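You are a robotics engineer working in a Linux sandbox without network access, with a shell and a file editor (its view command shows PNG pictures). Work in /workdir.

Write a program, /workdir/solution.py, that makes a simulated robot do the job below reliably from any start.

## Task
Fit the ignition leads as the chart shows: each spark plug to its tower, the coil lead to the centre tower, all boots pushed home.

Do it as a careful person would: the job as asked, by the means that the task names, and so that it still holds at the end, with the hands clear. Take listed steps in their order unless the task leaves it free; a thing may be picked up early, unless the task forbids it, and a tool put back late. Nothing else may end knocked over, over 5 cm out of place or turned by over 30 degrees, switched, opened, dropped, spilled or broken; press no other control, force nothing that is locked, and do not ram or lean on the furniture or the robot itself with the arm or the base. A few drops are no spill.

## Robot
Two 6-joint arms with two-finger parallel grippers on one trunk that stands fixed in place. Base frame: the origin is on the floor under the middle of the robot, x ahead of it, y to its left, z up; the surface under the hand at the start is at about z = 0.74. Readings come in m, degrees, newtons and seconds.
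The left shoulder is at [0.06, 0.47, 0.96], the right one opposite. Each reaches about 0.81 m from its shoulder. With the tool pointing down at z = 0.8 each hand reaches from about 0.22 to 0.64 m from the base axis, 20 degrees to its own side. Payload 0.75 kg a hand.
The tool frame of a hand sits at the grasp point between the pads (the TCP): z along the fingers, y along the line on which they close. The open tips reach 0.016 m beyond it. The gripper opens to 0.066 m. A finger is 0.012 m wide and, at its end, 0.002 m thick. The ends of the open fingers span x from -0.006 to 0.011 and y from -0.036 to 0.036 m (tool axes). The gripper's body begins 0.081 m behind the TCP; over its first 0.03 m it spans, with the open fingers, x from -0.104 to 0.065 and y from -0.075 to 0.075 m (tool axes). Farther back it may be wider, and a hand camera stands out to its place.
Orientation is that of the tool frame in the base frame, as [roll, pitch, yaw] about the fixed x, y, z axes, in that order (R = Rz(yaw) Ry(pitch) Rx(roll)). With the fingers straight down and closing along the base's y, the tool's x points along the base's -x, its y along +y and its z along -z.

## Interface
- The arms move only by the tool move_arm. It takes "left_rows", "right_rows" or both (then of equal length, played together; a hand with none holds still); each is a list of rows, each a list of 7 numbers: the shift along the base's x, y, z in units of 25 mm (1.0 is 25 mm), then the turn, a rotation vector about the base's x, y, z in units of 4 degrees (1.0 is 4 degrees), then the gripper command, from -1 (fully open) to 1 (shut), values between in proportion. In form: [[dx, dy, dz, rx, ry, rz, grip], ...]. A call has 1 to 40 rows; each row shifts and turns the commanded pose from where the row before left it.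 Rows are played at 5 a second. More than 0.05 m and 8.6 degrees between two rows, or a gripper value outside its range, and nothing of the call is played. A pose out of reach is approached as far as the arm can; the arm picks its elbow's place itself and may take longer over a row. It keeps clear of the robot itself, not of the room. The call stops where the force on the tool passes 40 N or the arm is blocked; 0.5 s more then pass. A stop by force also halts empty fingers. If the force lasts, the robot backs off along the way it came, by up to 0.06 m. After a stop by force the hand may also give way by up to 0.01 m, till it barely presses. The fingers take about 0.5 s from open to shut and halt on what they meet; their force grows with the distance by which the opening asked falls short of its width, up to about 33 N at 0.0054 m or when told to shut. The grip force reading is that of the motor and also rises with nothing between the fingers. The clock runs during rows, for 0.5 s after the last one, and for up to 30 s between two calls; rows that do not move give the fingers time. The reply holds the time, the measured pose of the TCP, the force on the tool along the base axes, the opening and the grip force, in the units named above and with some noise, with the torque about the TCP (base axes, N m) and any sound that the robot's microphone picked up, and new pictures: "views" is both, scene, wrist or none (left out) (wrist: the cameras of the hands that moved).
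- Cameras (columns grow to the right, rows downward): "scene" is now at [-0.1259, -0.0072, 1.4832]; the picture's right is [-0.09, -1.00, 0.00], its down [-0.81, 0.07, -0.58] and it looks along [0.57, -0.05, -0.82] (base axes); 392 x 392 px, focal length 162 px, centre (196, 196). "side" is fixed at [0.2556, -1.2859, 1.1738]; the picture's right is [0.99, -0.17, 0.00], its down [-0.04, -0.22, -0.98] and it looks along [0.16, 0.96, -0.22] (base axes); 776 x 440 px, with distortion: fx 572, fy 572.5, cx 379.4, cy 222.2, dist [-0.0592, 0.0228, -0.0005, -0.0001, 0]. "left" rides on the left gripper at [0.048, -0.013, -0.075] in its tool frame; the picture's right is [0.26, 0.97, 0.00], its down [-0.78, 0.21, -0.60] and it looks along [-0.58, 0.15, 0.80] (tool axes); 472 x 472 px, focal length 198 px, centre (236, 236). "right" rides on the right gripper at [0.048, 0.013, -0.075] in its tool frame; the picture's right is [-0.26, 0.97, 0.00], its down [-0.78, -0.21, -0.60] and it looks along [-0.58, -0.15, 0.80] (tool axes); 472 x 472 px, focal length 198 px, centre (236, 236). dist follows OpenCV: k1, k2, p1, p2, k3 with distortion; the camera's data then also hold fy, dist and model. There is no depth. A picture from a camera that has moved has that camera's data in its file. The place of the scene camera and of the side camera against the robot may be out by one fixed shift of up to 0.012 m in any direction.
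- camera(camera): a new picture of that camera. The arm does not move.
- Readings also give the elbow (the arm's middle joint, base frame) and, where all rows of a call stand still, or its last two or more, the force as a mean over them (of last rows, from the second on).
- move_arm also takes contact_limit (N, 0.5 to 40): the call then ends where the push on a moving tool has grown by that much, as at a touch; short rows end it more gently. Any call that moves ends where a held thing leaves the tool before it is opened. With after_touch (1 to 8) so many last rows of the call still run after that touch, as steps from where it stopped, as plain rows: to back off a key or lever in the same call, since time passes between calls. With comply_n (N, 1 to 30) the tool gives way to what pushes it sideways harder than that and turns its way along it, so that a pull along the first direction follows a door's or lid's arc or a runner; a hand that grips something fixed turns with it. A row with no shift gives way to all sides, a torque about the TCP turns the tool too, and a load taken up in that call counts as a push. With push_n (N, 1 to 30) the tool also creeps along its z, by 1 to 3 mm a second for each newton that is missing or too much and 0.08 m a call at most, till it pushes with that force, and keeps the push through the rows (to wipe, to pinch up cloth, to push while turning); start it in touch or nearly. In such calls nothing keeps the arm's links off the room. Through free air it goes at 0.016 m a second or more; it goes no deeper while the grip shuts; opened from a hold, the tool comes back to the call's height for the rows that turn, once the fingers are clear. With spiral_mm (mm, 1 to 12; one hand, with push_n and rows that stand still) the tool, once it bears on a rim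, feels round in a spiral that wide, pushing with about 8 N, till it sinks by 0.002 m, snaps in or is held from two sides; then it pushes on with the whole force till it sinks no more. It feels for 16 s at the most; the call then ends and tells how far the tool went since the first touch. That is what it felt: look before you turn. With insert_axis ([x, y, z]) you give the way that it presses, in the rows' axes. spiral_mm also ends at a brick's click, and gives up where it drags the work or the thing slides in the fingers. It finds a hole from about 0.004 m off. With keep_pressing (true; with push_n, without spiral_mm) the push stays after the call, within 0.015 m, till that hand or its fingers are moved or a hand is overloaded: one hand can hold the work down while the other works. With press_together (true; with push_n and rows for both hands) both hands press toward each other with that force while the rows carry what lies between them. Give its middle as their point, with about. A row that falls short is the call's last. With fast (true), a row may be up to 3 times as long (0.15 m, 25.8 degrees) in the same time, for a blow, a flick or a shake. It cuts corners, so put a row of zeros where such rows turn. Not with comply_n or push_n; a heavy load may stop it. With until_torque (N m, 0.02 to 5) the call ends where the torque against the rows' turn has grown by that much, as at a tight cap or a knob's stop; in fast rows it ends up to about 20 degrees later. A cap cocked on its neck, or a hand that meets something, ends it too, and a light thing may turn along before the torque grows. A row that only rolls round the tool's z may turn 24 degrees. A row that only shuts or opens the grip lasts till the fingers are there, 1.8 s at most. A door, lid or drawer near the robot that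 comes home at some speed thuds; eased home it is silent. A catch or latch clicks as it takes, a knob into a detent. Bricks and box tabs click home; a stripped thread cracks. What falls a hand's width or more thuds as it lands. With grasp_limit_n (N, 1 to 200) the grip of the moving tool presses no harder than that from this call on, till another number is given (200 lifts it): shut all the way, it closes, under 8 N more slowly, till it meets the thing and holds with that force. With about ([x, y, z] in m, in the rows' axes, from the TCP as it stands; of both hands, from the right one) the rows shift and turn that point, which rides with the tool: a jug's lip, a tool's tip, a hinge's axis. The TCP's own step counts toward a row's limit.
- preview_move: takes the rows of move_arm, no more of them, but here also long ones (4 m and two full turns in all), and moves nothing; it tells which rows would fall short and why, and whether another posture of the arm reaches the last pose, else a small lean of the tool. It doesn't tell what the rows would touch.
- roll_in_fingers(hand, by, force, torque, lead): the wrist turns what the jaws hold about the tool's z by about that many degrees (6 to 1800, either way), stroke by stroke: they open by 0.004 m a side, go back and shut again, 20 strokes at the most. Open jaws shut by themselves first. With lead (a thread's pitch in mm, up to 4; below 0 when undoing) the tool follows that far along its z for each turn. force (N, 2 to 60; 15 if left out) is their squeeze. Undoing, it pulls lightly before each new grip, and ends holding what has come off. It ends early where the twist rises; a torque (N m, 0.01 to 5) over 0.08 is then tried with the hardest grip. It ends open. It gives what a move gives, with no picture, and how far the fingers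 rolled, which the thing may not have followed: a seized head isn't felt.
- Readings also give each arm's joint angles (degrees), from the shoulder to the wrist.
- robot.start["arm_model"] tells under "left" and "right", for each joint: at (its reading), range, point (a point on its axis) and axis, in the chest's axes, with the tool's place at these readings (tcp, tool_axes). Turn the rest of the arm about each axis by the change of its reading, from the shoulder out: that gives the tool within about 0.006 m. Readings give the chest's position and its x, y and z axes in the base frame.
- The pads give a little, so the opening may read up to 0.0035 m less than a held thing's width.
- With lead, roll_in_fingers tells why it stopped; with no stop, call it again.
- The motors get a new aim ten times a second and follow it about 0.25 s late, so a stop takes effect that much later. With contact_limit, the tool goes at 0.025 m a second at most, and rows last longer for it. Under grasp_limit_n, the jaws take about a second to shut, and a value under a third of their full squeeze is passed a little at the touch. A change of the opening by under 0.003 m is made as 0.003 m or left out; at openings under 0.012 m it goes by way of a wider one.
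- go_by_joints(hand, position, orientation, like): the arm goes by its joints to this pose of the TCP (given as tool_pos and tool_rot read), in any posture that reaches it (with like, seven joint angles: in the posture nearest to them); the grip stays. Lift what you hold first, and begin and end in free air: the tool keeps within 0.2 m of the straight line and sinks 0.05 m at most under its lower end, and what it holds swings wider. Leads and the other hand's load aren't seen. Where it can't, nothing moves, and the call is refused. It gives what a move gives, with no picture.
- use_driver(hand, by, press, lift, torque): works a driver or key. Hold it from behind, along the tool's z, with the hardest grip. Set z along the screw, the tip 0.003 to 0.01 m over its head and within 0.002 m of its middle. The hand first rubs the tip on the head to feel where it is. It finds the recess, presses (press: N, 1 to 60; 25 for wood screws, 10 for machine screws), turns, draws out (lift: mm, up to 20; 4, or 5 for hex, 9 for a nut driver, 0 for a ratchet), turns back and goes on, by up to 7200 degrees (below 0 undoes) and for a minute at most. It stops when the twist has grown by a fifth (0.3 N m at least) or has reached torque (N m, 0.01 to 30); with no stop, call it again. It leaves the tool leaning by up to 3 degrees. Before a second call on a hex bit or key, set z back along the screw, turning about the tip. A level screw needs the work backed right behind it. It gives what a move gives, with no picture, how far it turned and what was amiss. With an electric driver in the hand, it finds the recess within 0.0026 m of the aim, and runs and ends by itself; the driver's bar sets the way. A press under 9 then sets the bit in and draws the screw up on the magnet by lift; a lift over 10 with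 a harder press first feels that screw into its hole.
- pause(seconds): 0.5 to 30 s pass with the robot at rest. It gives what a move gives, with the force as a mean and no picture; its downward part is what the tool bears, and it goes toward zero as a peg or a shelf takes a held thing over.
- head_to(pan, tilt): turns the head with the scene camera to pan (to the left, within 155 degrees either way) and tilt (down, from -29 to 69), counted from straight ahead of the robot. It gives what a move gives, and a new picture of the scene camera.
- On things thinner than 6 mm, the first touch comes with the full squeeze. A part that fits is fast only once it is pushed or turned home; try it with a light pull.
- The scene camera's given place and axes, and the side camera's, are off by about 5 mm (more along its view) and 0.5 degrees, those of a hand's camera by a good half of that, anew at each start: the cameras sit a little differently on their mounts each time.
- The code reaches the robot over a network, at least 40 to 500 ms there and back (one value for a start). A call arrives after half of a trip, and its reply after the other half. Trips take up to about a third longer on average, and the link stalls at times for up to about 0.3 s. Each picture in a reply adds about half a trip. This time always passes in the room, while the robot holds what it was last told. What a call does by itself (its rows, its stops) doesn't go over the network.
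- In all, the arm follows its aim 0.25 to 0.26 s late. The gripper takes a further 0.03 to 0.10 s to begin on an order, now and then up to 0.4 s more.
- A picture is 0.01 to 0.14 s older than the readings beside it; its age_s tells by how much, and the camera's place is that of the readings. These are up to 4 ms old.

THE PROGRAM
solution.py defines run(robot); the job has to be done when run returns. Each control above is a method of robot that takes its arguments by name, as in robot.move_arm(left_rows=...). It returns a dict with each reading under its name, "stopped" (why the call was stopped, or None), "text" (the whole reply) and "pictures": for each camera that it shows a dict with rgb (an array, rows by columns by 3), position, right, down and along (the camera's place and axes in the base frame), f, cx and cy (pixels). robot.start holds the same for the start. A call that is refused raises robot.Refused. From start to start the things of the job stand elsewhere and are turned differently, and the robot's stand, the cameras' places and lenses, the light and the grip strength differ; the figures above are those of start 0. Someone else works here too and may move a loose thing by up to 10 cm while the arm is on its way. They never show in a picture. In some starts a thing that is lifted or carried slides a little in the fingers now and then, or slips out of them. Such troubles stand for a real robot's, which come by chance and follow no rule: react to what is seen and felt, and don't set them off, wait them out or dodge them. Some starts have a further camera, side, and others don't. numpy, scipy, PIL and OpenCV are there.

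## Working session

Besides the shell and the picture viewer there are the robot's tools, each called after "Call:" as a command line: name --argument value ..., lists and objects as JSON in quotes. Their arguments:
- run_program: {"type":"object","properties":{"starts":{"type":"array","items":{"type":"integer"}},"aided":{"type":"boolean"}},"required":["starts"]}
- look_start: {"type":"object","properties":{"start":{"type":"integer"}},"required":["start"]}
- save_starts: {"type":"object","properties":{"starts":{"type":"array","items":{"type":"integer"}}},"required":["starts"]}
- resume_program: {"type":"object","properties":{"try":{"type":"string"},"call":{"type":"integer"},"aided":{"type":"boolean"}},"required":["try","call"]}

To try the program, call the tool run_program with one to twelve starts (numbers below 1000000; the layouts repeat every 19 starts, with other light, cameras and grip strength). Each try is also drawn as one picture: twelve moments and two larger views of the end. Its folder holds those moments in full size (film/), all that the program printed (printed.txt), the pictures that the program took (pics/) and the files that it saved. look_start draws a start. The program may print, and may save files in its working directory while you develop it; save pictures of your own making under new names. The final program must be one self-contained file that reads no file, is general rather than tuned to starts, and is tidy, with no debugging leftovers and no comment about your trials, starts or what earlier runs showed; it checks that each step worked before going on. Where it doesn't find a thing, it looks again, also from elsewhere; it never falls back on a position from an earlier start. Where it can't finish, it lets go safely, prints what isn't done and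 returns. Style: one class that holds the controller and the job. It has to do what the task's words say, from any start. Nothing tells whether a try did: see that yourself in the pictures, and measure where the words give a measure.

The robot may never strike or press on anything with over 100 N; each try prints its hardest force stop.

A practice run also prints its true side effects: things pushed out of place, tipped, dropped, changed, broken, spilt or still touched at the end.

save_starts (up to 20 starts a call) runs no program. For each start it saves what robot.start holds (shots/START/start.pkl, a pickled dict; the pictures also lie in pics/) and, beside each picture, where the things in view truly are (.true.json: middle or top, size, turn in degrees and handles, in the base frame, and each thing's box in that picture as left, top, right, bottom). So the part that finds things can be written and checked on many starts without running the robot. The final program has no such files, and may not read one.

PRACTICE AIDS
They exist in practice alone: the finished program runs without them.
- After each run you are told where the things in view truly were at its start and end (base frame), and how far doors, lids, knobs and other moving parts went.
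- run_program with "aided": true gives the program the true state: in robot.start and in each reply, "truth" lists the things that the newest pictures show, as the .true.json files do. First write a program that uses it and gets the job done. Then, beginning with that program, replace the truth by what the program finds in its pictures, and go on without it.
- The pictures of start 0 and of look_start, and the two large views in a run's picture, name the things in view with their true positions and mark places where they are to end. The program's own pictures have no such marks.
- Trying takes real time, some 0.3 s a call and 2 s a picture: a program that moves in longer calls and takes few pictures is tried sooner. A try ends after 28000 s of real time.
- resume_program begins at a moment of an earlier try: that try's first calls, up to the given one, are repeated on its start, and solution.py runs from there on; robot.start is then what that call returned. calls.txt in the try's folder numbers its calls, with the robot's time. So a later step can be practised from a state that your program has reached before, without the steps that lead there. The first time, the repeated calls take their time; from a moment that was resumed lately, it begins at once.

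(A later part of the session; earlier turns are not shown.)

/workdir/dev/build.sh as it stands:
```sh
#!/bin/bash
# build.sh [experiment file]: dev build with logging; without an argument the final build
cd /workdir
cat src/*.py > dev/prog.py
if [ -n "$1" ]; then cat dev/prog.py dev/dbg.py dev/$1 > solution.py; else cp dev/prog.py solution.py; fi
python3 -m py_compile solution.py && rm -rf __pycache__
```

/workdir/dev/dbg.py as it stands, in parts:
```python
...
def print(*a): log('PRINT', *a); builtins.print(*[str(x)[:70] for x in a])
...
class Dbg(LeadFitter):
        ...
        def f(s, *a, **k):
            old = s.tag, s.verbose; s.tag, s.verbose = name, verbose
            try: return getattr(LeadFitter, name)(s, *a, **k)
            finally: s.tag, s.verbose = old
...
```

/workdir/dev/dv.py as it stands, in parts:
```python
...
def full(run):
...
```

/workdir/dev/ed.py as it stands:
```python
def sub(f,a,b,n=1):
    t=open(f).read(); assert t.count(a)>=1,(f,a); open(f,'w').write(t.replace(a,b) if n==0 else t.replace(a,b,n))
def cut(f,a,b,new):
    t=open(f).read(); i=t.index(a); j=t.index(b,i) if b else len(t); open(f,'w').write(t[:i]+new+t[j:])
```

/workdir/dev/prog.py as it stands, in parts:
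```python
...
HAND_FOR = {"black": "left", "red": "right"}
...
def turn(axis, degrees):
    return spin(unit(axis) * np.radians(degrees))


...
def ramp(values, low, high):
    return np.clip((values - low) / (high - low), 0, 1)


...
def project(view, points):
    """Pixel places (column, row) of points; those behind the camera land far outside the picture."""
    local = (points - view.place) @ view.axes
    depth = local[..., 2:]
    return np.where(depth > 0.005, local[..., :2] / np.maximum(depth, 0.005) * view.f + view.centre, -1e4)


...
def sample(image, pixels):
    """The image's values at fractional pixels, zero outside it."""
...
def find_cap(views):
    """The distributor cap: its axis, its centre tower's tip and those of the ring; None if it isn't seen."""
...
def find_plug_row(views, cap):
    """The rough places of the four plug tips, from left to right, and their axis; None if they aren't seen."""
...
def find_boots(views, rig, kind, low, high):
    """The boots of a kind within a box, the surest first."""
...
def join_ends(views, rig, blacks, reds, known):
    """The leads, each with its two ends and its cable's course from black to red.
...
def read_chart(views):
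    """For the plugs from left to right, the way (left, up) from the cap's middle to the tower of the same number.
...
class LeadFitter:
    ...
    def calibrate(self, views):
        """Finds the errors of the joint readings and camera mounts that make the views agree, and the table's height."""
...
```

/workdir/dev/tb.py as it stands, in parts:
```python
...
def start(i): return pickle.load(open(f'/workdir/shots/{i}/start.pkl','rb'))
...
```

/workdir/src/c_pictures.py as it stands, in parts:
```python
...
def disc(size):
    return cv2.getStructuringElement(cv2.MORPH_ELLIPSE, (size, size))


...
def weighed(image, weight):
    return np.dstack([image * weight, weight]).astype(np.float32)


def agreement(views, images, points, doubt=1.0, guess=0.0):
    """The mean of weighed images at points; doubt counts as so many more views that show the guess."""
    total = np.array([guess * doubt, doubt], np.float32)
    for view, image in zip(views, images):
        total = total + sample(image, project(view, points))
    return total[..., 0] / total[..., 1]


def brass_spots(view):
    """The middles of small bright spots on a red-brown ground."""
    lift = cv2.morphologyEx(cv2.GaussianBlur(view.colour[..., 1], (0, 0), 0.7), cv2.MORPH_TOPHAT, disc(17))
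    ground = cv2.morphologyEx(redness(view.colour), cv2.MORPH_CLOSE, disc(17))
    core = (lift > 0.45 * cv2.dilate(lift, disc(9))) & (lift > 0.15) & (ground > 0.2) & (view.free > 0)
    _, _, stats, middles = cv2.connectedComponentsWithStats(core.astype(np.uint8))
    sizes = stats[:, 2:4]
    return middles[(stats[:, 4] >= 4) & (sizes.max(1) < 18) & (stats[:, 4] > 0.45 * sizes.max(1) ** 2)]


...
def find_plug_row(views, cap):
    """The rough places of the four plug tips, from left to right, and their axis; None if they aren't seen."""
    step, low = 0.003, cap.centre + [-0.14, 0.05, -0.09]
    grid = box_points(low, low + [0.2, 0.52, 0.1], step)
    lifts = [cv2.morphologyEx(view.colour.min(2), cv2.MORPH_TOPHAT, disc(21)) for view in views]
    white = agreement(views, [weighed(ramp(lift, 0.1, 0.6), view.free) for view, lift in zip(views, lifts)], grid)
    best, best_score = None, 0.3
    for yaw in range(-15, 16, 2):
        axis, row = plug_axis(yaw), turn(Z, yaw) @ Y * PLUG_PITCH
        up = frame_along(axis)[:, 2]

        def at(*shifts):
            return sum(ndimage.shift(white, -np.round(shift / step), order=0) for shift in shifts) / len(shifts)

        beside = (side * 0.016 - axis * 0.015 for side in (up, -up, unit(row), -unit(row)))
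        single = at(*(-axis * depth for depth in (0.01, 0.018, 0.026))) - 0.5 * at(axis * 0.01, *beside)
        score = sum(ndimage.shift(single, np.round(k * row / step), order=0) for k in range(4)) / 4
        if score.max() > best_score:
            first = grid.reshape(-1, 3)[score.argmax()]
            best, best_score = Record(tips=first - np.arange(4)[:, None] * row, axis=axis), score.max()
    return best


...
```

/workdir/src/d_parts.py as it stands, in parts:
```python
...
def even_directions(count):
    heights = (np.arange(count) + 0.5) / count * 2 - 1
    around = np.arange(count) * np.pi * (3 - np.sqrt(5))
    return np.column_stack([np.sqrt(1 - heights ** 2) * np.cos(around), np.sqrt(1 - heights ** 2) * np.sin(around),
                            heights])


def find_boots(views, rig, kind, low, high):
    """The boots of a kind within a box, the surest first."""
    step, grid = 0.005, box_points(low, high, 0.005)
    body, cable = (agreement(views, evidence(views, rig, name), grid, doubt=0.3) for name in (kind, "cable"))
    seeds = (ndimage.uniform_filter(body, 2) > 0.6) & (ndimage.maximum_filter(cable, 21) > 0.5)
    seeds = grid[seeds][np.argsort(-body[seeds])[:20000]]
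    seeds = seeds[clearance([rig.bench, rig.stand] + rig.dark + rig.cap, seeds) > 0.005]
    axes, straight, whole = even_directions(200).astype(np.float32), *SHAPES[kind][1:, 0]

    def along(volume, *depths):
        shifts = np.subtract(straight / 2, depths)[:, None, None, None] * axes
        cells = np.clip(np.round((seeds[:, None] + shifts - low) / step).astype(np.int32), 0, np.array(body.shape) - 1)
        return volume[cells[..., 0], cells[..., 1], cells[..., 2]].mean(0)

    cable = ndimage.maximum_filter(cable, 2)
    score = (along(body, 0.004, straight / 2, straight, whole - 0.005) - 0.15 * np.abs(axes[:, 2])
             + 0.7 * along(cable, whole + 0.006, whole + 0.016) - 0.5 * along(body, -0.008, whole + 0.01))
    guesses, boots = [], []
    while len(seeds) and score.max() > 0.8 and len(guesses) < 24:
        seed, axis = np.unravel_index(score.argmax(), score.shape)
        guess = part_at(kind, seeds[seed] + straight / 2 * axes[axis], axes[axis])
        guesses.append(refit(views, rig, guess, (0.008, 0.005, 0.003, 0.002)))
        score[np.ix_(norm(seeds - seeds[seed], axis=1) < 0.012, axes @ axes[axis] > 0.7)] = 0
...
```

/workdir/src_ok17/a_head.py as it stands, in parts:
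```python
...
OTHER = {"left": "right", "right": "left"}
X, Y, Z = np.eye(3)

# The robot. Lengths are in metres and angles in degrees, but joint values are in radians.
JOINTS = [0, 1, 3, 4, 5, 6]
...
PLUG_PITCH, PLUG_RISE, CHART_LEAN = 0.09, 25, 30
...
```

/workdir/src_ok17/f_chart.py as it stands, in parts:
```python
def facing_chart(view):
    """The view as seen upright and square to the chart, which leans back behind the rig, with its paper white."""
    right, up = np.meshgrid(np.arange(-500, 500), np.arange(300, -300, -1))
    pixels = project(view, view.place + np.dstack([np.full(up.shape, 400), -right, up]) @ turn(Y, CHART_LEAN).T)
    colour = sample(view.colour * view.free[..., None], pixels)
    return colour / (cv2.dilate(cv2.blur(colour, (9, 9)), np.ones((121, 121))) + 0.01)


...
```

```bash
cd /workdir && cat src/n_job.py
```

```text
    def survey(self):
        """Calibrates the arms, finds the plugs and towers, and reads from the chart which belong together."""
        views = self.look_from(TOUR)
        self.calibrate(views)
        self.balance_colours(views)
        views += self.look_from(CLOSE_UP)
        bench_points = self.calibrate(views)
        cap, ways = find_cap(views), read_chart(views)
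        row = cap and find_plug_row(views, cap)
        if not row or ways is None:
            raise Setback("the cap, the plugs or the chart are not seen")
        plugs = fit_parts(views, [part_at("plug", tip, row.axis) for tip in row.tips], (0.004, 0.003, 0.002, 0.001),
                          belief=lambda plug, *_: [(plug.axis[2] - row.axis[2]) / 0.0005])
        self.rig = model_rig(plugs, cap, self.table, bench_points)
        ring = (cap.ring - cap.centre) @ frame_along(-cap.axis)[:, 1:]
        jobs = {(0, 0): ("the coil lead", {"red": part_at("tower", cap.centre, cap.axis)})}
        for number, (plug, way) in enumerate(zip(plugs, ways), 1):
            tower = part_at("tower", cap.ring[(ring @ way).argmax()], cap.axis)
            jobs[tuple(way)] = f"the lead of plug {number}", {"black": plug, "red": tower}
        self.jobs = [Record(name=name, sockets=sockets, boots={}, tries=0) for name, sockets in map(jobs.get, TOWER_ORDER)]

    def fixed_ends(self, job):
        """The ends of a job's lead that are on their plug, tower or coil."""
        return job.boots if "black" in job.sockets else {"black": self.rig.coil, **job.boots}

    def take_stock(self):
        """Looks whether the seated boots are still on, finds the loose ones, and traces the cables between them all."""
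        self.withdraw(*HANDS)
        self.set_fingers(left=FULL_OPENING, right=FULL_OPENING)
        views, ends = self.look_from(OVERVIEW), {}
        for job in self.jobs:
            job.boots = {kind: boot for kind, boot in job.boots.items() if is_there(views, boot)}
        low, high = self.rig.head + [-0.3, -0.62, -0.12], self.rig.head + [0.16, 0.5, 0.22]
        for kind in HAND_FOR:
            seated = [job.boots[kind] for job in self.jobs if kind in job.boots]
            loose = [boot for boot in find_boots(views, self.rig, kind, low, high)
                     if clearance(map(boot_solid, seated), core(boot)).min() > 0.003]
            ends[kind] = (seated + loose)[:sum(kind in job.sockets for job in self.jobs)]
        known = [self.fixed_ends(job) for job in self.jobs]
        self.leads = join_ends(views, self.rig, ends["black"] + [self.rig.coil], ends["red"], known)

    # ----------------------------------------------------------------------------------------- planning

    def obstacles(self, lead, socket=None):
        """Everything that a hand should keep clear of while it works on a lead, or at a plug or tower."""
        points = self.rig.skin
        if socket:
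            own = rod(socket.tip + 0.01 * socket.axis, socket.tip - 0.035 * socket.axis, 0.01)
            points = points[clearance([own], points) > 0]
        return [obstacle(points, 0, 10), obstacle(self.rig.stand_skin, 0.018, 10),
                *(lead_obstacles(other) for other in self.leads if other is not lead)]

    def front(self, margin=0.07):
        """How near the robot a hand or a lead must be to rise past the leads that are fitted."""
        arcs = [lead.course[:, 0].min() for lead in self.leads if is_fitted(lead)]
        return max(min(arcs) - margin, 0.245) if arcs else 1.0

    def plan_push(self, lead, held, socket):
        """The best way to push a held boot onto a plug or tower; None if there is none."""
        arm = self.arms[HAND_FOR[held.kind]]
        return next(by_cost(arm, pushes_of(held, socket), self.obstacles(lead, socket)), None)

    def choose_grasp(self, hand, grasps, obstacles):
        cheapest = islice(by_cost(self.arms[hand], grasps, obstacles), 20)
        return next((grasp for grasp in cheapest if self.can_travel(hand, grasp.poses[::-1])), None)

    def plan_fitting_grasp(self, lead, kind, socket):
        """The best grasp of a lead's boot from which it can be pushed onto a socket; None if there is none."""
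        hand, boot = HAND_FOR[kind], lead.ends[kind]
        if boot.guessed:
            return None
        pushes = {slant: self.plan_push(lead, held_at(kind, slant), socket) for slant in range(45, 81, 5)}
        costs = {slant: push.cost if push else MOST_COST for slant, push in pushes.items()}
        slant_costs = {slant: costs[slant] + 0.15 * max(costs[slant - 5], costs[slant + 5]) + abs(slant - 57) / 50
                       for slant in range(50, 76, 5)}
        if boot.fixed:
            grasps = grasps_of(self.rig, self.arms[hand], boot, slant_costs, (0,), boot.axis, 1.0, PUSH_ROLLS)
        else:
            grasps = grasps_of(self.rig, self.arms[hand], boot, slant_costs, (0, -12, 12), outward(lead, kind),
                               1.0 if from_coil(lead) else self.front())
        return self.choose_grasp(hand, grasps, self.obstacles(lead, socket if boot.fixed else None))

    def plan_dragging_grasp(self, lead, kind):
        """The best grasp of a lead's boot, or of the cable near it, for moving it; None if there is none."""
        hand, boot, course = HAND_FOR[kind], lead.ends[kind], lead.course[::1 if kind == "black" else -1]
        parts = [(2.5 + k / 8, part_at("cable", course[k], course[k - 1] - course[k + 1]))
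                 for k in range(3, len(course) - 12, 3) if not boot.guessed or clearance([self.rig.bench], course[k]) < 0.02]
        grasps = (grasp for cost, part in parts + [(0, boot)] * (not boot.guessed) for grasp in grasps_of(
            self.rig, self.arms[hand], part, {slant: cost + abs(slant - 75) / 60 for slant in (35, 55, 75, 95, 120)},
            (0, -20, 20, -40, 40, 180, 145, -145), outward(lead, kind), self.front()))
        return self.choose_grasp(hand, grasps, self.obstacles(lead))

    # ------------------------------------------------------------------------- taking and laying down

    def pick(self, grasps):
        """Takes hold with each named hand, after a last look whether the boot is still where it was seen."""
        for hand, grasp in grasps.items():
            self.arms[hand].failed.append(grasp.poses[0])
        self.travel(**{hand: grasp.poses[:1:-1] for hand, grasp in grasps.items()})
        parts = {hand: grasp.part for hand, grasp in grasps.items()}
        for hand, grasp in grasps.items():
            self.arms[hand].way_out, self.arms[hand].way_back = grasp.poses[2:], []
        for view in self.look(*grasps):
            part = parts[view.hand]
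            if part.kind != "cable" and not part.fixed:
                parts[view.hand] = fit_parts([view], [part], (0.005, 0.003, 0.002), spread=(0.002, 4))[0]
                if parts[view.hand].found < 0.4 and parts[view.hand].seen > 20:
                    raise Setback(f"a {part.kind} boot is no longer where it was seen")
        self.set_fingers(**{hand: grasp.opening for hand, grasp in grasps.items()})
        for hand, grasp in grasps.items():
            self.reach_round(hand, grasp_pose(self.rig, parts[hand], grasp)[0])
        self.set_fingers(**dict.fromkeys(grasps, 0))
        for hand, part in parts.items():
            self.arms[hand].held = in_tool(part, self.pose(hand))
        self.check_holds(*grasps)

    def reach_round(self, hand, pose):
        """Takes the open fingers the last of the way to a grasp."""
        for distance in (0.038, 0.03):
            self.move(step=0.01, **{hand: [backed(pose, distance)]})
        self.settle(hand, backed(pose, 0.022))
        with suppress(Stopped):
            for distance in (0.012, 0.004):
                self.move(step=0.01, gently=True, **{hand: [backed(pose, distance)]})
            self.settle(hand, pose, gently=True)
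        if norm(self.pose(hand)[0] - pose[0]) > 0.005:
            raise Setback(f"something bars the way of the {hand} hand")

    def holds(self, hand):
        held = self.arms[hand].held
        return held is not None and radius(held) * 0.9 - 0.001 < self.opening(hand) < 2 * radius(held) + 0.003

    def check_holds(self, *hands):
        for hand in hands:
            if not self.holds(hand):
                raise Setback(f"the {hand} hand has no good hold")

    def carry(self, step=0.03, learn=True, **routes):
        """Moves hands that hold something, and checks that they still do."""
        self.move(step=step, learn=learn, **routes)
        self.check_holds(*routes)

    def carry_on(self, step=0.03, **poses):
        """Carries to poses, and keeps in mind the way back."""
        self.carry(step, **{hand: [self.leashed(hand, pose)] for hand, pose in poses.items()})
        for hand, pose in poses.items():
            self.arms[hand].way_back.append(pose)

    def held_part(self, hand):
        return in_room(self.arms[hand].held, self.pose(hand))

    def leashed(self, hand, pose):
        """The pose, drawn sideways toward the seated end of the lead in hand as far as its cable needs."""
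        if self.anchor is None:
            return pose
        gap = rear(in_room(self.arms[hand].held, pose)) - self.anchor
        room = np.sqrt(max(LEASH ** 2 - gap[0] ** 2 - gap[2] ** 2, 0))
        return pose[0] + (np.clip(gap[1], -room, room) - gap[1]) * Y, pose[1]

    def release(self, *hands, front=1.0):
        """Lets go, and backs off along the fingers; the way on leads toward the robot as far as front."""
        self.set_fingers(**{hand: max(2 * radius(self.arms[hand].held), self.opening(hand)) + 0.007 for hand in hands})
        for hand in hands:
            self.arms[hand].held, self.arms[hand].way_out = None, way_out(self.rig, self.pose(hand), front)[2:]
        self.move(step=0.015, **{hand: [within_reach(self.arms[hand], self.arms[hand].way_out[0])] for hand in hands})

    def set_down(self, *hands):
        """Lowers the held parts till they lie on the bench or on what is there, and lets go."""
        for hand in hands:
            (place, R), part = self.pose(hand), self.held_part(hand)
            gap = min(part.tip[2], rear(part)[2]) - radius(part) - self.table - 0.002
            with suppress(Setback):
                self.move(step=0.015, learn=False, gently=True, **{hand: [raised((place - gap * Z, R), self.table + 0.018)]})
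        self.release(*hands, front=self.front())

    def free_empty_hands(self):
        """Opens and withdraws the hands that have lost their hold."""
        for hand, arm in self.arms.items():
            if arm.held and not self.holds(hand):
                self.release(hand, front=self.front() if self.pose(hand)[0][2] < self.table + 0.1 else 1.0)
                self.withdraw(hand)

    def put_down(self):
        """Takes what the hands still hold back along the way it came, and lays it on the bench."""
        self.free_empty_hands()
        ways = {hand: arm.way_back for hand, arm in self.arms.items() if arm.held}
        for stage in reversed(range(max(map(len, ways.values()), default=0))):
            self.carry(step=0.02, **{hand: [self.leashed(hand, way.pop())] for hand, way in ways.items() if len(way) > stage})
        if ways:
            self.set_down(*ways)

    def drag(self, lead, kind, grasp, spot):
        """Moves one end of a lead over the bench, till its boot lies at a spot."""
        hand, way, behind = HAND_FOR[kind], outward(lead, kind), norm(grasp.part.tip - lead.ends[kind].tip)
        self.pick({hand: grasp})
        height = self.table + 0.045 + behind / 3
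        start = raised(backed(self.pose(hand), 0.02), height)
        end = tool_for(self.arms[hand].held, spot + (SHAPES[kind][1, 0] / 2 - behind) * way, way)
        across = np.array([end[0][0], start[0][1], start[0][2]]), between(start, end, 0.5)[1]
        self.carry(step=0.02, **{hand: [start, across, raised(end, height)]})
        self.set_down(hand)

    # ------------------------------------------------------------------------------------------ lifting

    def span(self):
        """The way from the rear of the held red boot to that of the black one."""
        return rear(self.held_part("left")) - rear(self.held_part("right"))

    def tug(self):
        """Draws the held boots apart till the cable holds them back, as it must if they are of one lead."""
        starts, across, first = {hand: self.pose(hand) for hand in HANDS}, unit(self.span()), norm(self.span())
        for span in np.arange(LEAD_LENGTH - 0.015, LEAD_LENGTH + 0.03, 0.005):
            self.carry(step=0.02, learn=False, **{hand: [(place + SIDE[hand] * (span - first) / 2 * across, R)]
                                                  for hand, (place, R) in starts.items()})
            if span - norm(self.span()) > 0.009 and span > first + 0.008:
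                return
        raise Setback("the two boots are not of one lead")

    def lift_plug_lead(self, hands):
        """Lifts a lead by its loose boots, and raises it, stretched across, past the plugs and the fitted leads."""
        low, half = self.table + 0.05, LEAD_LENGTH / 2 - 0.015
        self.carry_on(0.02, **{hand: raised(backed(self.pose(hand), 0.025), low) for hand in hands})
        if len(hands) == 2:
            self.tug()
        centre = np.mean([rear(self.held_part(hand)) - SIDE[hand] * half * Y for hand in hands], 0)
        lane = np.clip(min(self.front(0.035), centre[0]), *self.rig.head[0] + [self.rig.edge + 0.03, -0.11])
        for y, z in (centre[1], low), (centre[1], low + 0.08), (self.rig.centre, self.table + 0.24):
            self.carry_on(**{hand: tool_for(arm.held, np.array([lane, y + arm.side * (half + length(arm.held)), z]), arm.side * Y)
                             for hand, arm in self.arms.items() if hand in hands})

    def lift_coil_lead(self, end):
        """Lifts the coil lead's boot, and swings it round toward a pose over the cap."""
        start = raised(self.pose("right"), self.table + 0.06)
        self.carry_on(right=start)
        place = np.array([self.rig.post[0] - 0.13, (start[0][1] + end[0][1]) / 2, end[0][2]])
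        self.carry_on(right=tool_for(self.arms["right"].held, place, Y))

    # ------------------------------------------------------------------------------------------ pushing

    def depth(self, hand, socket):
        """How far the held boot's mouth is past the tip of a plug or tower."""
        return (socket.tip - self.held_part(hand).tip) @ socket.axis

    def sight(self, hand, widely=False):
        """Finds anew how a hand holds its boot; the red one is squat, so the left hand's camera must see it as well."""
        arm = self.arms[hand]
        arm.held.width = self.opening(hand) + 0.001
        search = (np.arange(-2, 3) * 0.006, (-15, 0, 15)) if widely else ()
        seen = refit_held(self.look(*sorted({hand, "left"})), self.pose(hand), arm.held, *search)
        arm.held = seen if seen.found > 0.25 else arm.held

    def watch_cap(self):
        """Takes the empty left hand to where its camera sees from the side what the right one holds over the cap."""
        self.arms["left"].grip = -1.0
        station = self.station(*self.rig.post[:2] + [-0.105, 0.165], 0.215, -60, 33)
        self.travel(left=[within_reach(self.arms["left"], station)])

    def push_for(self, lead, hand, socket):
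        push = self.plan_push(lead, self.arms[hand].held, socket)
        if not push:
            raise Setback(f"the {hand} hand holds its boot so that it cannot be pushed home")
        return push

    def press(self, hand, socket, aim, roll):
        """Presses the held boot along a socket, harder where it sticks, till it has snapped on and goes no farther.

        Once it is part of the way on, the boot itself shows where the socket is. Tells whether it has come so far.
        """
        arm, force, self.snapped, threaded = self.arms[hand], 0.0, False, False
        home, depth = HOME_DEPTH[arm.held.kind], self.depth(hand, socket)
        with suppress(Stopped):
            while not self.snapped and depth < home + 0.005 and force <= (MOST_PUSH if threaded else 6):
                self.lean(hand, pushing_pose(arm.held, aim, depth + 0.003, roll), -force * socket.axis)
                if self.depth(hand, socket) < depth + 0.0012 and not self.snapped:
                    force += 3
                    if depth > home / 4:
                        self.sight(hand)
                        aim = through(socket, self.held_part(hand))
                        threaded = norm(aim.tip - socket.tip) < 0.005
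                depth = self.depth(hand, socket)
            while self.snapped and max(force, socket.axis @ self.reading[hand + "_force"]) < MOST_PUSH + 2:
                force = max(force, 9) + 3
                self.lean(hand, pushing_pose(arm.held, aim, depth + 0.002, roll), -force * socket.axis)
        arm.way = np.zeros(6)
        self.lean(hand, self.pose(hand))
        return threaded or self.snapped

    def grip_from_behind(self, hand, socket, roll):
        """Lets go of a boot that is part of the way on, and takes it by its tapered end, where it cannot slide."""
        arm, depth = self.arms[hand], self.depth(hand, socket)
        behind = part_at(arm.held.kind, PAD + length(arm.held) * arm.held.axis, arm.held.axis)
        self.set_fingers(**{hand: 2 * radius(behind) + 0.005})
        for short in (0.008, 0.004, 0):
            self.move(step=0.01, **{hand: [pushing_pose(behind, socket, depth - short, roll)]})
        arm.held = behind
        self.set_fingers(**{hand: 0})

    def push_home(self, job, lead, kind):
        """Pushes the held boot onto its socket till it snaps; where it meets the rim, it aims a little aside."""
        hand, socket = HAND_FOR[kind], job.sockets[kind]
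        arm, way_back = self.arms[hand], self.arms[hand].way_back
        for aside in AIMS:
            self.sight(hand, widely=True)
            push = self.push_for(lead, hand, socket)
            aim = part_at(socket.kind, socket.tip + frame_along(-socket.axis)[:, 1:] @ aside, socket.axis)
            arm.way_back = way_back + push.poses[:-3:-1]
            for depth in (-0.025, -0.017, -0.011, -0.006):
                self.carry(step=0.012, **{hand: [pushing_pose(arm.held, aim, depth, push.roll)]})
            if self.press(hand, socket, aim, push.roll):
                break
            self.carry(step=0.01, **{hand: push.poses[-2:]})
        else:
            raise Setback(f"the {kind} boot of {job.name} does not go on")
        if not self.snapped:
            with suppress(Setback):
                self.grip_from_behind(hand, socket, push.roll)
                self.press(hand, socket, socket, push.roll)
        depth = HOME_DEPTH[kind] if self.snapped else min(self.depth(hand, socket), HOME_DEPTH[kind])
        job.boots[kind] = seated_on(socket, kind, depth, self.snapped)
        self.anchor = rear(job.boots[kind])
        self.release(hand)

    def fit(self, job, lead, grasps):
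        """Takes a lead by boots that are not home, brings them before their sockets, and pushes them on, black first."""
        hands = {HAND_FOR[kind]: kind for kind in grasps}
        self.pick({hand: grasps[kind] for hand, kind in hands.items()})
        pushes = {hand: self.push_for(lead, hand, job.sockets[kind]) for hand, kind in hands.items()}
        self.anchor = next((rear(boot) for kind, boot in job.boots.items() if kind not in grasps), None)
        if any(kind in job.boots for kind in grasps):
            self.carry(step=0.006, **{hand: push.poses[-2:-1] for hand, push in pushes.items()})
        elif from_coil(lead):
            self.lift_coil_lead(pushes["right"].poses[-1])
        else:
            self.lift_plug_lead(hands)
        with suppress(Setback):
            self.carry_on(**{hand: push.poses[-1] for hand, push in pushes.items()})
        for hand, kind in hands.items():
            try:
                self.free_empty_hands()
                self.check_holds(hand)
                self.carry(**{hand: pushes[hand].poses[-1:]})
                if kind == "red":
                    self.watch_cap()
                self.push_home(job, lead, kind)
            except Setback as setback:
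                if self.holds(hand):
                    raise
                self.report(setback)

    # ------------------------------------------------------------------------------------------ the job

    def lay_handy(self, lead, kind, order, most_cost):
        """Moves one end of a lead to where it is easier to take; tells whether there was a grasp for that."""
        grasp = self.plan_dragging_grasp(lead, kind)
        if not grasp or grasp.cost > most_cost:
            return False
        far = lead.course[-1 if kind == "black" else 0]
        reach = 0 if from_coil(lead) else 0.3 if any(end.fixed for end in lead.ends.values()) else LEAD_LENGTH + 0.01
        above = [other for other in order if other is not lead and lies_over(other, lead)]
        below = [other for other in self.leads if other is not lead and not any(other is upper for upper in above)]
        side = SIDE[HAND_FOR[kind]]
        across = self.rig.centre + side * np.clip(side * (far[1] - self.rig.centre) + reach, 0.03, 0.4)
        self.drag(lead, kind, grasp, free_spot(self.rig, lead.ends[kind], across, above, below))
        return True

    def advance(self, job):
        """Does the next thing toward a job: fits a lead, or lays one of its ends handy."""
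        loose = top_down([lead for lead in self.leads if not any(end.fixed for end in lead.ends.values())])
        own = [lead for lead in self.leads if any(lead.ends[kind] is end for kind, end in self.fixed_ends(job).items())]
        kinds = [kind for kind, boot in job.boots.items() if not boot.home][:1]
        kinds = kinds or [kind for kind in job.sockets if kind not in job.boots]
        for lead in own or loose:
            grasps = {kind: self.plan_fitting_grasp(lead, kind, job.sockets[kind]) for kind in kinds}
            costs = {kind: grasp.cost if grasp else MOST_COST + 2 for kind, grasp in grasps.items() if kind not in job.boots}
            for kind in sorted(costs, key=costs.get, reverse=True):
                if costs[kind] > FAIR_COST and self.lay_handy(lead, kind, loose, costs[kind] - 2):
                    return
            if all(grasps.values()):
                return self.fit(job, lead, grasps)
        raise Setback(f"nothing that is seen can be taken for {job.name}")

    def work(self):
        """One round of looking and acting; tells whether there was anything left to try."""
        self.put_down()
        if not self.jobs:
            self.survey()
        self.take_stock()
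        job = next((job for job in self.jobs if not is_done(job) and job.tries < MOST_TRIES), None)
        if job:
            job.tries += 1
            self.advance(job)
        return job is not None

    def report(self, setback):
        print(f"Setback: {setback}")
        self.setbacks += 1

    def run(self):
        for _ in range(MOST_ROUNDS):
            try:
                if not self.work():
                    break
            except Setback as setback:
                self.report(setback)
        with suppress(Setback):
            self.put_down()
        with suppress(Setback):
            self.withdraw(*HANDS)
        undone = [job.name for job in self.jobs if not is_done(job)] if self.jobs else ["any lead"]
        print("Not fitted: " + ", ".join(undone) + "." if undone else "All leads are fitted and home.")


def run(robot):
    LeadFitter(robot).run()
```

```bash
cd /workdir && cat dev/dbg.py dev/x4.py dev/dv.py dev/ed.py dev/lg.sh dev/names.py; ls dev runs
```

```text
import pickle, time, traceback, builtins
np.set_printoptions(precision=4, suppress=True, linewidth=170)
_out = None
def log(*a):
    global _out
    if _out is None: _out = open('log.txt', 'w')
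    builtins.print(*a, file=_out, flush=True)
def mm(v): return '[' + ' '.join(f'{x*1000:.1f}' for x in np.ravel(v)) + ']'
def cm(v): return '[' + ' '.join(f'{x*1000:.0f}' for x in np.ravel(v)) + ']'
def print(*a): log('PRINT', *a); builtins.print(*[str(x)[:70] for x in a])
def bdesc(b): return f"{b.kind[0]}{cm(middle(b) if b.kind != 'cable' else b.tip)}h{heading_of(b.axis):.0f}e{np.degrees(np.arcsin(b.axis[2])):.0f}" + ('F' if b.fixed else 'GUESS' if b.guessed else f"s{getattr(b, 'sureness', 0):.2f}")
class Dbg(LeadFitter):
    def __init__(s, robot):
        s.shots = []; s.data = dict(stocks=[], moves=[], films=[]); s.tag = ''; s.verbose = False
        super().__init__(robot)
    def L(s, *a): log(f"{s.reading['t']:6.1f}", *a)
    def note(s, r):
        super().note(r)
        t = r.get('text', '')
        extra = [l for l in t.split('\n') if not any(l.startswith(k) for k in ('stops so far', 't:', 'left_', 'right_', 'left joints', 'right joints', 'chest', 'head pan', 'truth', 'picture', 'Picture'))]
        if any(extra) or r.get('stopped'): s.L('   [reply]', r.get('stopped'), [e[:160] for e in extra if e])
        return r
    def look(s, *hands):
        V = super().look(*hands)
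        for v in V:
            v.n = len(s.shots); v.t = s.reading.get('t'); v.truth = s.reading.get('truth'); v.tag = s.tag; v.held = s.arms[v.hand].held
            s.shots.append({k: getattr(v, k) for k in 'hand postures q opening rgb f centre read_place read_axes place axes tool n t truth tag held'.split()})
        return V
    def follow(s, paths, *a, **k):
        super().follow(paths, *a, **k)
        for h in paths:
            arm = s.arms[h]; g = forward(arm, paths[h][-1] + arm.errors[:6])[:2]; p, R = s.pose(h)
            s.data['moves'].append((s.reading['t'], h, s.tag, arm.q.copy(), arm.command, s.reading[h + '_force'], s.reading[h + '_moment'], s.opening(h), arm.way.copy()))
            if s.verbose: s.L('     ', s.tag, h[0], 'at', cm(p), 'err', mm(p - g[0]), np.degrees(spin_between(g[1], R)).round(1), 'F', np.round(s.reading[h + '_force']), 'op', s.opening(h))
    def film(s, tag):
        s.data['films'].append((s.reading['t'], tag, s.robot.camera(camera='scene')['pictures']['scene']['rgb']))
    def staged(name, verbose=False):
        def f(s, *a, **k):
            old = s.tag, s.verbose; s.tag, s.verbose = name, verbose
            try: return getattr(LeadFitter, name)(s, *a, **k)
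            finally: s.tag, s.verbose = old
        return f
    for _n in ('survey', 'travel'): locals()[_n] = staged(_n)
    for _n in ('lift_plug_lead', 'lift_coil_lead', 'release', 'put_down'): locals()[_n] = staged(_n, True)
    def take_stock(s, *a, **k):
        t = time.process_time(); Dbg.staged('take_stock')(s, *a, **k)
        s.L('STOCK', len(s.data['stocks']), f'cpu {time.process_time()-t:.0f}s views', len(s.shots) - 12, '-', len(s.shots) - 1)
        for l in s.leads:
            if not is_fitted(l): log('        ', f'{l.doubt:3.0f}', *map(bdesc, l.ends.values()))
        s.data['stocks'].append((list(range(len(s.shots) - 12, len(s.shots))), [dict(course=l.course, doubt=l.doubt, ends={k: vars(e) for k, e in l.ends.items()}) for l in s.leads]))
    def pick(s, grasps):
        for h, g in grasps.items():
            R = g.poses[0][1]; s.L('PICK', h, bdesc(g.part), f'cost {g.cost:.1f} slant {angle(R[:,2], g.part.axis):.0f} head {heading_of(np.cross(R[:,1],Z)):.0f} roll {np.degrees(np.arcsin(R[2,1])):.0f} front {g.poses[-1][0][0]:.3f}')
        try: Dbg.staged('pick', True)(s, grasps)
        finally:
            for h in grasps:
                H = s.arms[h].held
                if H: s.L('   held', h, mm(H.tip - GRASP_DEPTH[H.kind] * H.axis), f'slant {angle(H.axis, Z):.0f}', s.opening(h))
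            s.tag = 'picked'; s.look(*grasps)
    def drag(s, lead, kind, grasp, spot):
        s.L('DRAG', bdesc(lead.ends[kind]), '->', cm(spot)); Dbg.staged('drag', True)(s, lead, kind, grasp, spot)
    def fit(s, job, *a):
        s.L('FIT', job.name); Dbg.staged('fit', True)(s, job, *a)
    def can_travel(s, hand, poses):
        ok = super().can_travel(hand, poses)
        if not ok: s.L('      cannot travel', hand, cm(poses[-1][0]))
        return ok
    def plan_dragging_grasp(s, lead, kind):
        t = time.process_time(); g = super().plan_dragging_grasp(lead, kind); s.L('   plan drag', bdesc(lead.ends[kind]), g and (round(g.cost, 1), bdesc(g.part)), f'{time.process_time()-t:.0f}s'); return g
    def push_home(s, job, lead, kind):
        s.L('PUSH', kind); s.film('push')
        try: Dbg.staged('push_home', True)(s, job, lead, kind)
        finally: s.tag = 'pushed'; s.look(HAND_FOR[kind])
    def lean(s, hand, pose, force=np.zeros(3)):
        try: super().lean(hand, pose, force)
        finally:
            so = s.socket; fr = frame_along(-so.axis); b = s.held_part(hand)
            f = f'{norm(force):.0f}'
            if norm(force) > 5 and not (s.forces and s.forces[-1].endswith(':' + f)) and not (s.snapped and s.forces and s.forces[-1] == '!'): s.forces.append(f'{(b.tip - so.tip) @ fr[:, 0] * 1000:.0f}:{f}')
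            if s.snapped and '!' not in s.forces: s.forces.append('!')
            s.L('      lean', f'{norm(force):.0f}N', 'mouth', mm((b.tip - so.tip) @ fr), 'F', (np.array(s.reading[hand + '_force']) @ fr).round(0), 'op', s.opening(hand))
    def press(s, hand, socket, aim, roll):
        s.socket = socket; H = s.arms[hand].held; d0 = s.depth(hand, socket); s.forces = []
        r = super().press(hand, socket, aim, roll)
        s.L('   PRESS', hand, f'from {d0*1000:.0f} to {s.depth(hand, socket)*1000:.1f} on', r, 'snapped', s.snapped, ' '.join(s.forces)); return r
    def sight(s, hand, widely=False):
        H = s.arms[hand].held; tag = s.tag; s.tag = 'sight' + 'W' * widely
        super().sight(hand, widely); s.tag = tag; N = s.arms[hand].held
        T = [b for b in s.reading.get('truth') or [] if 'boot' in b['name']]; b = s.held_part(hand); c = b.tip - SHAPES[b.kind][-1, 0] / 2 * b.axis
        if T:
            B = min(T, key=lambda t: norm(t['centre'] - c)); tr = f"true {cm((B['centre'] - c) @ frame_along(b.axis))} tilt {B['tilt'] - angle(b.axis, -Z):.0f}"
        s.L('   SIGHT' if widely else '      sight', hand[0], mm((N.tip - GRASP_DEPTH[N.kind] * N.axis)[::2]), f'slant {angle(N.axis, Z):.0f} moved', mm(((N.tip - H.tip) @ frame_along(H.axis))[::2]), f"f{getattr(N, 'found', 0):.2f}" + 'OLD' * (N is H), tr if T else '')
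    def tug(s):
        a = norm(s.span())
        try: super().tug()
        finally: s.L('   TUG', f'{a*1000:.0f} -> {norm(s.span())*1000:.0f}', *(np.round(s.reading[h + '_force']) for h in HANDS))
    def plan_fitting_grasp(s, lead, kind, socket):
        g = super().plan_fitting_grasp(lead, kind, socket); s.L('   plan', bdesc(lead.ends[kind]), g and round(g.cost, 1)); return g
    def dump(s):
        pickle.dump(dict(views=s.shots, arms={h: vars(a) for h, a in s.arms.items()}, table=s.table, data=s.data,
                         rig=getattr(s, 'rig', None), jobs=getattr(s, 'jobs', None), start={k: v for k, v in s.robot.start.items() if k != 'pictures'}), open('dump.pkl', 'wb'))
def run(robot):
    s = Dbg(robot)
    try: experiment(s)
    except Exception: log(traceback.format_exc()); builtins.print(traceback.format_exc()[-400:])
    finally: s.dump()
def restore(robot, run):
    D = pickle.load(open(f'/workdir/runs/{run}/dump.pkl', 'rb')); t = robot.start['t'] + 0.05
    s = Dbg.__new__(Dbg); s.shots = []; s.data = dict(stocks=[], moves=[], films=[]); s.tag = ''; s.verbose = False
    now = robot.start; robot_start = D['start']
    class R0: start = robot_start
    LeadFitter.__init__(s, R0); s.robot = robot; s.reading = now; s.table = D['table']; s.rig = D['rig']; s.jobs = D['jobs']; s.forces = []
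    s.rig.post = np.r_[s.jobs[3].sockets['red'].tip[:2], s.table]
    for h, arm in s.arms.items():
        for k in ('errors', 'white', 'limits'): setattr(arm, k, D['arms'][h][k])
        arm.q = s.read_joints(h, arm)
        m = [m for m in D['data']['moves'] if m[1] == h and m[0] <= t][-1]; arm.command, arm.way = m[4], m[8]
        v = [v for v in D['views'] if v['hand'] == h and v['t'] <= t][-1]
        arm.held = v['held'] if s.opening(h) < 0.021 else None
        arm.grip = 1.0 if arm.held else 1 - 2 * s.opening(h) / FULL_OPENING
    s.D = D
    return s
def true_boot(s, hand, socket):
    v = s.look(hand)[0]; fr = frame_along(-socket.axis)
    B = min((b for b in v.truth if 'boot' in b['name']), key=lambda b: norm(b['centre'] - socket.tip))
    out = f"true {mm((B['centre'] - socket.tip) @ fr)} yaw {B['yaw']} tilt {B['tilt']}"
    H = s.arms[hand].held
    if H:
        N = refit_held([v], v.tool, H); out += f" slip {mm([(N.tip - H.tip) @ H.axis])} slant {angle(N.axis, Z):.1f} f{N.found:.2f}"
    s.L('          ', out)
def experiment(s):
    s.run()
import sys, glob, pickle, time
sys.path.insert(0,'/workdir/dev')
from prog import *
import prog
from tb import sheet
np.set_printoptions(precision=4, suppress=True, linewidth=170)
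def load(run=None):
    d=sorted(glob.glob(f'/workdir/runs/*{run or ""}*/dump.pkl'))[-1] if not (run and run.startswith('/')) else run
    D=pickle.load(open(d,'rb'))
    s=LeadFitter.__new__(LeadFitter); s.arms={h:Record(**a) for h,a in D['arms'].items()}; s.table=D['table']; s.data=D['data']; s.dir=d[:-9]
    V=[Record(**v,features=None) for v in D['views']]
    for v in V:
        if not hasattr(v,'postures'): v.postures={w.hand:w.q for w in V if w.t==v.t}; v.postures.setdefault(OTHER[v.hand],s.arms[OTHER[v.hand]].q)
    for h,a in s.arms.items(): a.white=getattr(a,'white',np.float32(128)); a.side=SIDE[h]
    for v in V: s.place_view(v)
    if np.ndim(a.white)==0: s.balance_colours(V[:16])
    return s,V
def plane(v,o,ex,ey,w,h,res):
    G=np.array(o)+np.arange(w)[None,:,None]*res*np.array(ex)+np.arange(h)[:,None,None]*res*np.array(ey)
    return sample(v.rgb,project(v,G))
def grid(im,step):
    im=im.copy()
    for k in range(0,im.shape[1],step): im[::4,k]=(0,255,0) if k%(5*step) else (255,255,0)
    for k in range(0,im.shape[0],step): im[k,::4]=(0,255,0) if k%(5*step) else (255,255,0)
    return im
def bright(im,g=.6): return (255*(im/255.)**g).astype(np.uint8)
import json
def true_boots(T):
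    """(kind, centre, axis toward the mouth) from a truth list"""
    out=[]
    for t in T:
        if 'boot' in t['name']: out.append(t)
    return out
def shot_truth(st):
    seen={}
    for f in glob.glob(f'/workdir/shots/{st%19}/pics/*.true.json'):
        for t in json.load(open(f))['things']: seen[(t['name'],tuple(t['centre']))]=t
    return list(seen.values())
def draw_part(im,v,p,col=(0,255,0),sc=1,org=(0,0)):
    pts,_=outline(v,p)
    for u in (project(v,p.tip+pts)+.5-org)*sc-.5:
        if np.abs(u).max()<5000: cv2.circle(im,tuple(np.int32(u*16)),12,col,-1,cv2.LINE_AA,4)
def zoom(v,parts,half=40,sc=4,g=.7,at=None):
    c=project(v,parts[0].tip-.02*parts[0].axis) if at is None else np.array(at); o=np.int32(np.clip(c,half,472-half))-half
    im=cv2.resize(bright(v.rgb[o[1]:o[1]+2*half,o[0]:o[0]+2*half],g),None,fx=sc,fy=sc,interpolation=cv2.INTER_CUBIC)
    for p,col in zip(parts,[(0,255,0),(0,255,255),(255,0,255),(255,255,0)]*9): draw_part(im,v,p,col,sc,o)
    return im

def rigged(run):
    s,V=load(run); f=f'{s.dir}/rig.pkl'
    import os
    if not os.path.exists(f):
        pts=s.calibrate(V[:24]); c=find_cap(V[:24]); r=find_plug_row(V[:24],c)
        P=fit_parts(V[:24],[part_at('plug',p,r.axis) for p in r.tips],(.004,.003,.002,.001))
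        pickle.dump((pts,c,P,s.table,{h:a.errors for h,a in s.arms.items()}),open(f,'wb'))
    s.pts,s.cap,s.plugs,s.table,E=pickle.load(open(f,'rb'))
    for h in E: s.arms[h].errors=E[h]
    for v in V: s.place_view(v)
    s.rig=model_rig(s.plugs,s.cap,s.table,s.pts)
    return s,V
def mosaic(s,V,res=.0016,w=640,h=260,o=(.62,.5)):
    G=np.array([*o,s.table+.004])+np.arange(w)[None,:,None]*res*-Y+np.arange(h)[:,None,None]*res*-X
    acc=np.zeros((h,w,3));wt=np.zeros((h,w))+1e-6
    for v in V:
        p=project(v,G); f=sample(v.free,p)/norm(G-v.place,axis=-1)**6
        acc+=sample(v.rgb,p)*f[...,None]; wt+=f
    return bright((acc/wt[...,None]).astype(np.uint8),.8), (lambda P:(np.array(o)-np.asarray(P)[...,:2])[...,::-1]/res)
COLS=[(0,255,0),(0,255,255),(255,0,255),(255,255,0),(0,80,255),(255,255,255),(0,0,0)]*3
def draw_leads(im,px,L):
    for l,c in zip(L,COLS):
        cv2.polylines(im,[np.int32(px(l.course)*16)],False,c,1,cv2.LINE_AA,4)
        for e in (l.black,l.red):
            if e is not None: cv2.line(im,*[tuple(np.int32(px(q)*16)) for q in (e.tip,rear(e))],c,3,cv2.LINE_AA,4)
def full(run):
    import __main__
    d=sorted(glob.glob(f'/workdir/runs/*{run}/dump.pkl'))[-1]; D=pickle.load(open(d,'rb'))
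    s=LeadFitter.__new__(LeadFitter); s.arms={h:Record(**a) for h,a in D['arms'].items()}; s.table=D['table']; s.data=D['data']; s.dir=d[:-9]; s.rig=D['rig']; s.jobs=D['jobs']
    class Lazy(list):
        def __getitem__(L,k):
            if isinstance(k,slice): return [L[i] for i in range(*k.indices(len(L)))]
            v=list.__getitem__(L,k)
            if not hasattr(v,'free'): s.place_view(v)
            return v
    V=Lazy(Record(**v,features=None) for v in D['views'])
    s.stocks=[(ns,[Record(course=l['course'],doubt=l['doubt'],ends={k:Record(**e) for k,e in l['ends'].items()}) for l in L]) for ns,L in s.data['stocks']]
    return s,V
def draw_leads(im,px,L):
    for l,c in zip(L,COLS):
        cv2.polylines(im,[np.int32(px(l.course)*16)],False,c,1,cv2.LINE_AA,4)
        for e in l.ends.values(): cv2.line(im,*[tuple(np.int32(px(q)*16)) for q in (e.tip,rear(e))],c,2,cv2.LINE_AA,4)
def stock_sheet(run,which=None,name='mos',cols=3):
    s,V=full(run); ims=[];lab=[]
    for k,(ns,L) in enumerate(s.stocks):
        if which is None or k in which:
            im,px=mosaic(s,[V[n] for n in ns],.0022,430,170,(.57,.47)); draw_leads(im,px,L); ims.append(im); lab.append(k)
    if name: sheet(ims,cols,name,labels=lab)
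    return ims,lab
def sub(f,a,b,n=1):
    t=open(f).read(); assert t.count(a)>=1,(f,a); open(f,'w').write(t.replace(a,b) if n==0 else t.replace(a,b,n))
def cut(f,a,b,new):
    t=open(f).read(); i=t.index(a); j=t.index(b,i) if b else len(t); open(f,'w').write(t[:i]+new+t[j:])
#!/bin/bash
# compact log: lg.sh RUN [from] [to]
grep -v '^ *[0-9.]*       ' /workdir/runs/*$1/log.txt | grep -v 'heard: snap' | awk -v a=${2:-0} -v b=${3:-99999} '{if ($1+0>0 && $1 ~ /^[0-9]+\.[0-9]$/) t=$1+0; if (t>=a && t<=b) print}' | tr -s ' ' | cut -c1-${W:-135}
import ast,sys,builtins,re
src=open('/workdir/dev/prog.py').read(); T=ast.parse(src)
defined=set(dir(builtins))
for n in ast.walk(T):
    if isinstance(n,(ast.FunctionDef,ast.ClassDef)): defined.add(n.name)
    if isinstance(n,ast.Name) and isinstance(n.ctx,ast.Store): defined.add(n.id)
    if isinstance(n,ast.arg): defined.add(n.arg)
    if isinstance(n,ast.alias): defined.add((n.asname or n.name).split('.')[0])
    if isinstance(n,ast.ExceptHandler) and n.name: defined.add(n.name)
print('undefined',{n.id for n in ast.walk(T) if isinstance(n,ast.Name) and n.id not in defined})
names=[n.name for n in ast.walk(T) if isinstance(n,ast.FunctionDef)]+[t.id for n in T.body if isinstance(n,ast.Assign) for t in ast.walk(n) if isinstance(t,ast.Name) and isinstance(t.ctx,ast.Store)]+[(a.asname or a.name) for n in T.body if isinstance(n,(ast.Import,ast.ImportFrom)) for a in n.names]
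print('unused',[n for n in names if len(re.findall(r'\b'+n+r'\b',src))<2])
attrs=set(re.findall(r'self\.(\w+)',src)); print('no attr',[a for a in attrs if not re.search(r'def '+a+r'\b|self\.'+a+r'\b[\w., ]*=',src)])
print('long',[i+1 for i,l in enumerate(src.split('\n')) if len(l)>120])
dev:
base.py
build.sh
dbg.py
dv.py
ed.py
lg.sh
names.py
prog.py
sfm.py
t.py
t2.py
tb.py
x1.py
x2.py
x3.py
x4.py
x5.py

runs:
002_start0
003_start10
003_start4
004_start4
005_start4
006_start4
007_start11
007_start13
007_start14
007_start16
007_start2
007_start3
007_start5
007_start7
008_start3
009_start0
009_start14
009_start4
009_start7
010_start4
010_start5
010_start7
011_start0
011_start4
011_start5
011_start7
012_start0
013_start0
014_start0
015_start5
016_start2
016_start4
016_start5
017_start0
017_start10
017_start11
017_start13
017_start14
017_start16
018_start20
018_start22
018_start25
018_start26
018_start27
018_start28
018_start31
018_start34
018_start36
018_start37
```

```bash
cd /workdir && cp -r src src_ctx6 && dev/build.sh x4.py && cat > dev/mem.py <<'EOF'
import sys; sys.path.insert(0,'/workdir/dev')
import resource
def rss(): return resource.getrusage(resource.RUSAGE_SELF).ru_maxrss//1024
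from dv import *
import tracemalloc
print('import',rss())
s,V=full('018_start20'); print('loaded',rss(),len(V))
tracemalloc.start()
def M(name,f):
    tracemalloc.reset_peak(); a=tracemalloc.get_traced_memory()[0]; t=time.time(); r=f(); c,p=tracemalloc.get_traced_memory(); print(name,'kept',(c-a)>>20,'peak',(p-a)>>20,'rss',rss(),f'{time.time()-t:.1f}s'); return r
W=M('views',lambda:V[:24])
pts=M('calib',lambda:s.calibrate(W))
cap=M('cap',lambda:find_cap(W))
print(M('chart',lambda:read_chart(W)).tolist())
row=M('row',lambda:find_plug_row(W,cap)); print(row.tips[0])
del W
ns,L=s.stocks[0]; W=M('views',lambda:[V[n] for n in ns])
low, high = s.rig.head + [-0.3, -0.62, -0.12], s.rig.head + [0.16, 0.5, 0.22]
B={k:M(k,lambda:find_boots(W,s.rig,k,low,high)) for k in HAND_FOR}
print([(np.round(b.tip,4).tolist(),round(b.sureness,2)) for k in B for b in B[k]])
LL=M('join',lambda:join_ends(W,s.rig,B['black'][:4]+[s.rig.coil],B['red'][:5],[]))
EOF
python3 dev/mem.py
```

```text
import 90
loaded 247 233
views kept 81 peak 84 rss 344 0.2s
calib kept 8 peak 18 rss 395 4.1s
cap kept 0 peak 3 rss 395 0.5s
chart kept 0 peak 71 rss 453 2.1s
[[1, -1], [-1, -1], [1, 1], [-1, 1]]
row kept 0 peak 90 rss 460 1.4s
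[0.4482 0.2105 0.817 ]
views kept 40 peak 43 rss 460 0.1s
black kept 40 peak 149 rss 571 5.6s
red kept 20 peak 129 rss 590 5.5s
[([0.451, 0.2737, 0.7448], 0.95), ([0.3289, 0.3632, 0.7455], 0.95), ([0.3922, 0.3742, 0.7448], 0.93), ([0.3536, 0.2737, 0.7452], 0.93), ([0.2947, -0.347, 0.7474], 0.97), ([0.3208, -0.3058, 0.7462], 0.96), ([0.3772, -0.2058, 0.7466], 0.95), ([0.4801, -0.3058, 0.7456], 0.94), ([0.3069, -0.2167, 0.7477], 0.93)]
join kept 0 peak 69 rss 590 5.1s
```

```bash
cd /workdir && cat > dev/t.py <<'EOF'
import sys; sys.path.insert(0,'dev')
from ed import *
cut('src/c_pictures.py','def agreement(','def brass_spots','''def agreement(views, images, points, doubt=1.0, guess=0.0):
    """The mean of weighed images at points; doubt counts as so many more views that show the guess."""
    flat = np.reshape(points, (-1, 3))
    total = np.full((len(flat), 2), [guess * doubt, doubt], np.float32)
    for view, image in zip(views, images):
        for first in range(0, len(flat), BATCH):
            total[first:first + BATCH] += sample(image, project(view, flat[first:first + BATCH]))
    return (total[:, 0] / total[:, 1]).reshape(np.shape(points)[:-1])


''')
sub('src/c_pictures.py','''    lifts = [cv2.morphologyEx(view.colour.min(2), cv2.MORPH_TOPHAT, disc(21)) for view in views]
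    white = agreement(views, [weighed(ramp(lift, 0.1, 0.6), view.free) for view, lift in zip(views, lifts)], grid)
''','''    lifts = (cv2.morphologyEx(view.colour.min(2), cv2.MORPH_TOPHAT, disc(21)) for view in views)
    white = agreement(views, (weighed(ramp(lift, 0.1, 0.6), view.free) for view, lift in zip(views, lifts)), grid)
''')
sub('src/a_head.py','X, Y, Z = np.eye(3)\n','X, Y, Z = np.eye(3)\nBATCH = 32768  # points that are worked on at a time\n')
cut('src/f_chart.py','    right, up = np.meshgrid','    return colour / (cv2','''    corners = np.float32([(0, 0), (1000, 0), (1000, 600), (0, 600)])
    sights = np.array([(400, 500 - column, 300 - row) for column, row in corners]) @ turn(Y, CHART_LEAN).T @ view.axes
    lens = np.array([(view.f, 0, view.centre[0]), (0, view.f, view.centre[1]), (0, 0, 1)])
    warp = lens @ np.linalg.lstsq(np.c_[corners, np.ones(4)], sights, rcond=None)[0].T
    colour = cv2.warpPerspective(view.colour * view.free[..., None], warp, (1000, 600),
                                 flags=cv2.INTER_LINEAR | cv2.WARP_INVERSE_MAP)
''')
cut('src/f_chart.py','    corners = np.float32','    colour = cv2.warp','''    lens = np.array([(view.f, 0, view.centre[0]), (0, view.f, view.centre[1]), (0, 0, 1)])
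    warp = lens @ view.axes.T @ turn(Y, CHART_LEAN) @ [(0, 0, 400), (-1, 0, 500), (0, -1, 300)]
''')
cut('src/d_parts.py','    def along(volume','    cable = ndimage.maximum','''    def along(volume, *depths):
        total = np.zeros((len(seeds), len(axes)), np.float32)
        for depth, (k, axis) in product(depths, enumerate(axes)):
            cells = (seeds + (straight / 2 - depth) * axis - low) / step
            total[:, k] += ndimage.map_coordinates(volume, cells.T, order=0, mode="nearest")
        return total / len(depths)

''')
sub('src/d_parts.py','even_directions(200).astype(np.float32), *','even_directions(200), *')
EOF
python3 dev/t.py && dev/build.sh x4.py && python3 dev/mem.py
```

```text
import 91
loaded 247 233
views kept 81 peak 84 rss 345 0.2s
calib kept 8 peak 18 rss 396 4.1s
cap kept 0 peak 3 rss 396 0.5s
chart kept 0 peak 37 rss 403 1.4s
[[1, -1], [-1, -1], [1, 1], [-1, 1]]
row kept 0 peak 14 rss 403 1.4s
[0.4482 0.2105 0.817 ]
views kept 40 peak 43 rss 409 0.1s
black kept 40 peak 78 rss 489 5.5s
red kept 20 peak 57 rss 510 5.6s
[([0.451, 0.2737, 0.7448], 0.95), ([0.3289, 0.3632, 0.7455], 0.95), ([0.3922, 0.3742, 0.7448], 0.93), ([0.3536, 0.2737, 0.7452], 0.93), ([0.2947, -0.347, 0.7474], 0.97), ([0.3208, -0.3058, 0.7462], 0.96), ([0.3772, -0.2058, 0.7466], 0.95), ([0.4801, -0.3058, 0.7456], 0.94), ([0.3069, -0.2167, 0.7477], 0.93)]
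join kept 0 peak 69 rss 537 5.4s
```

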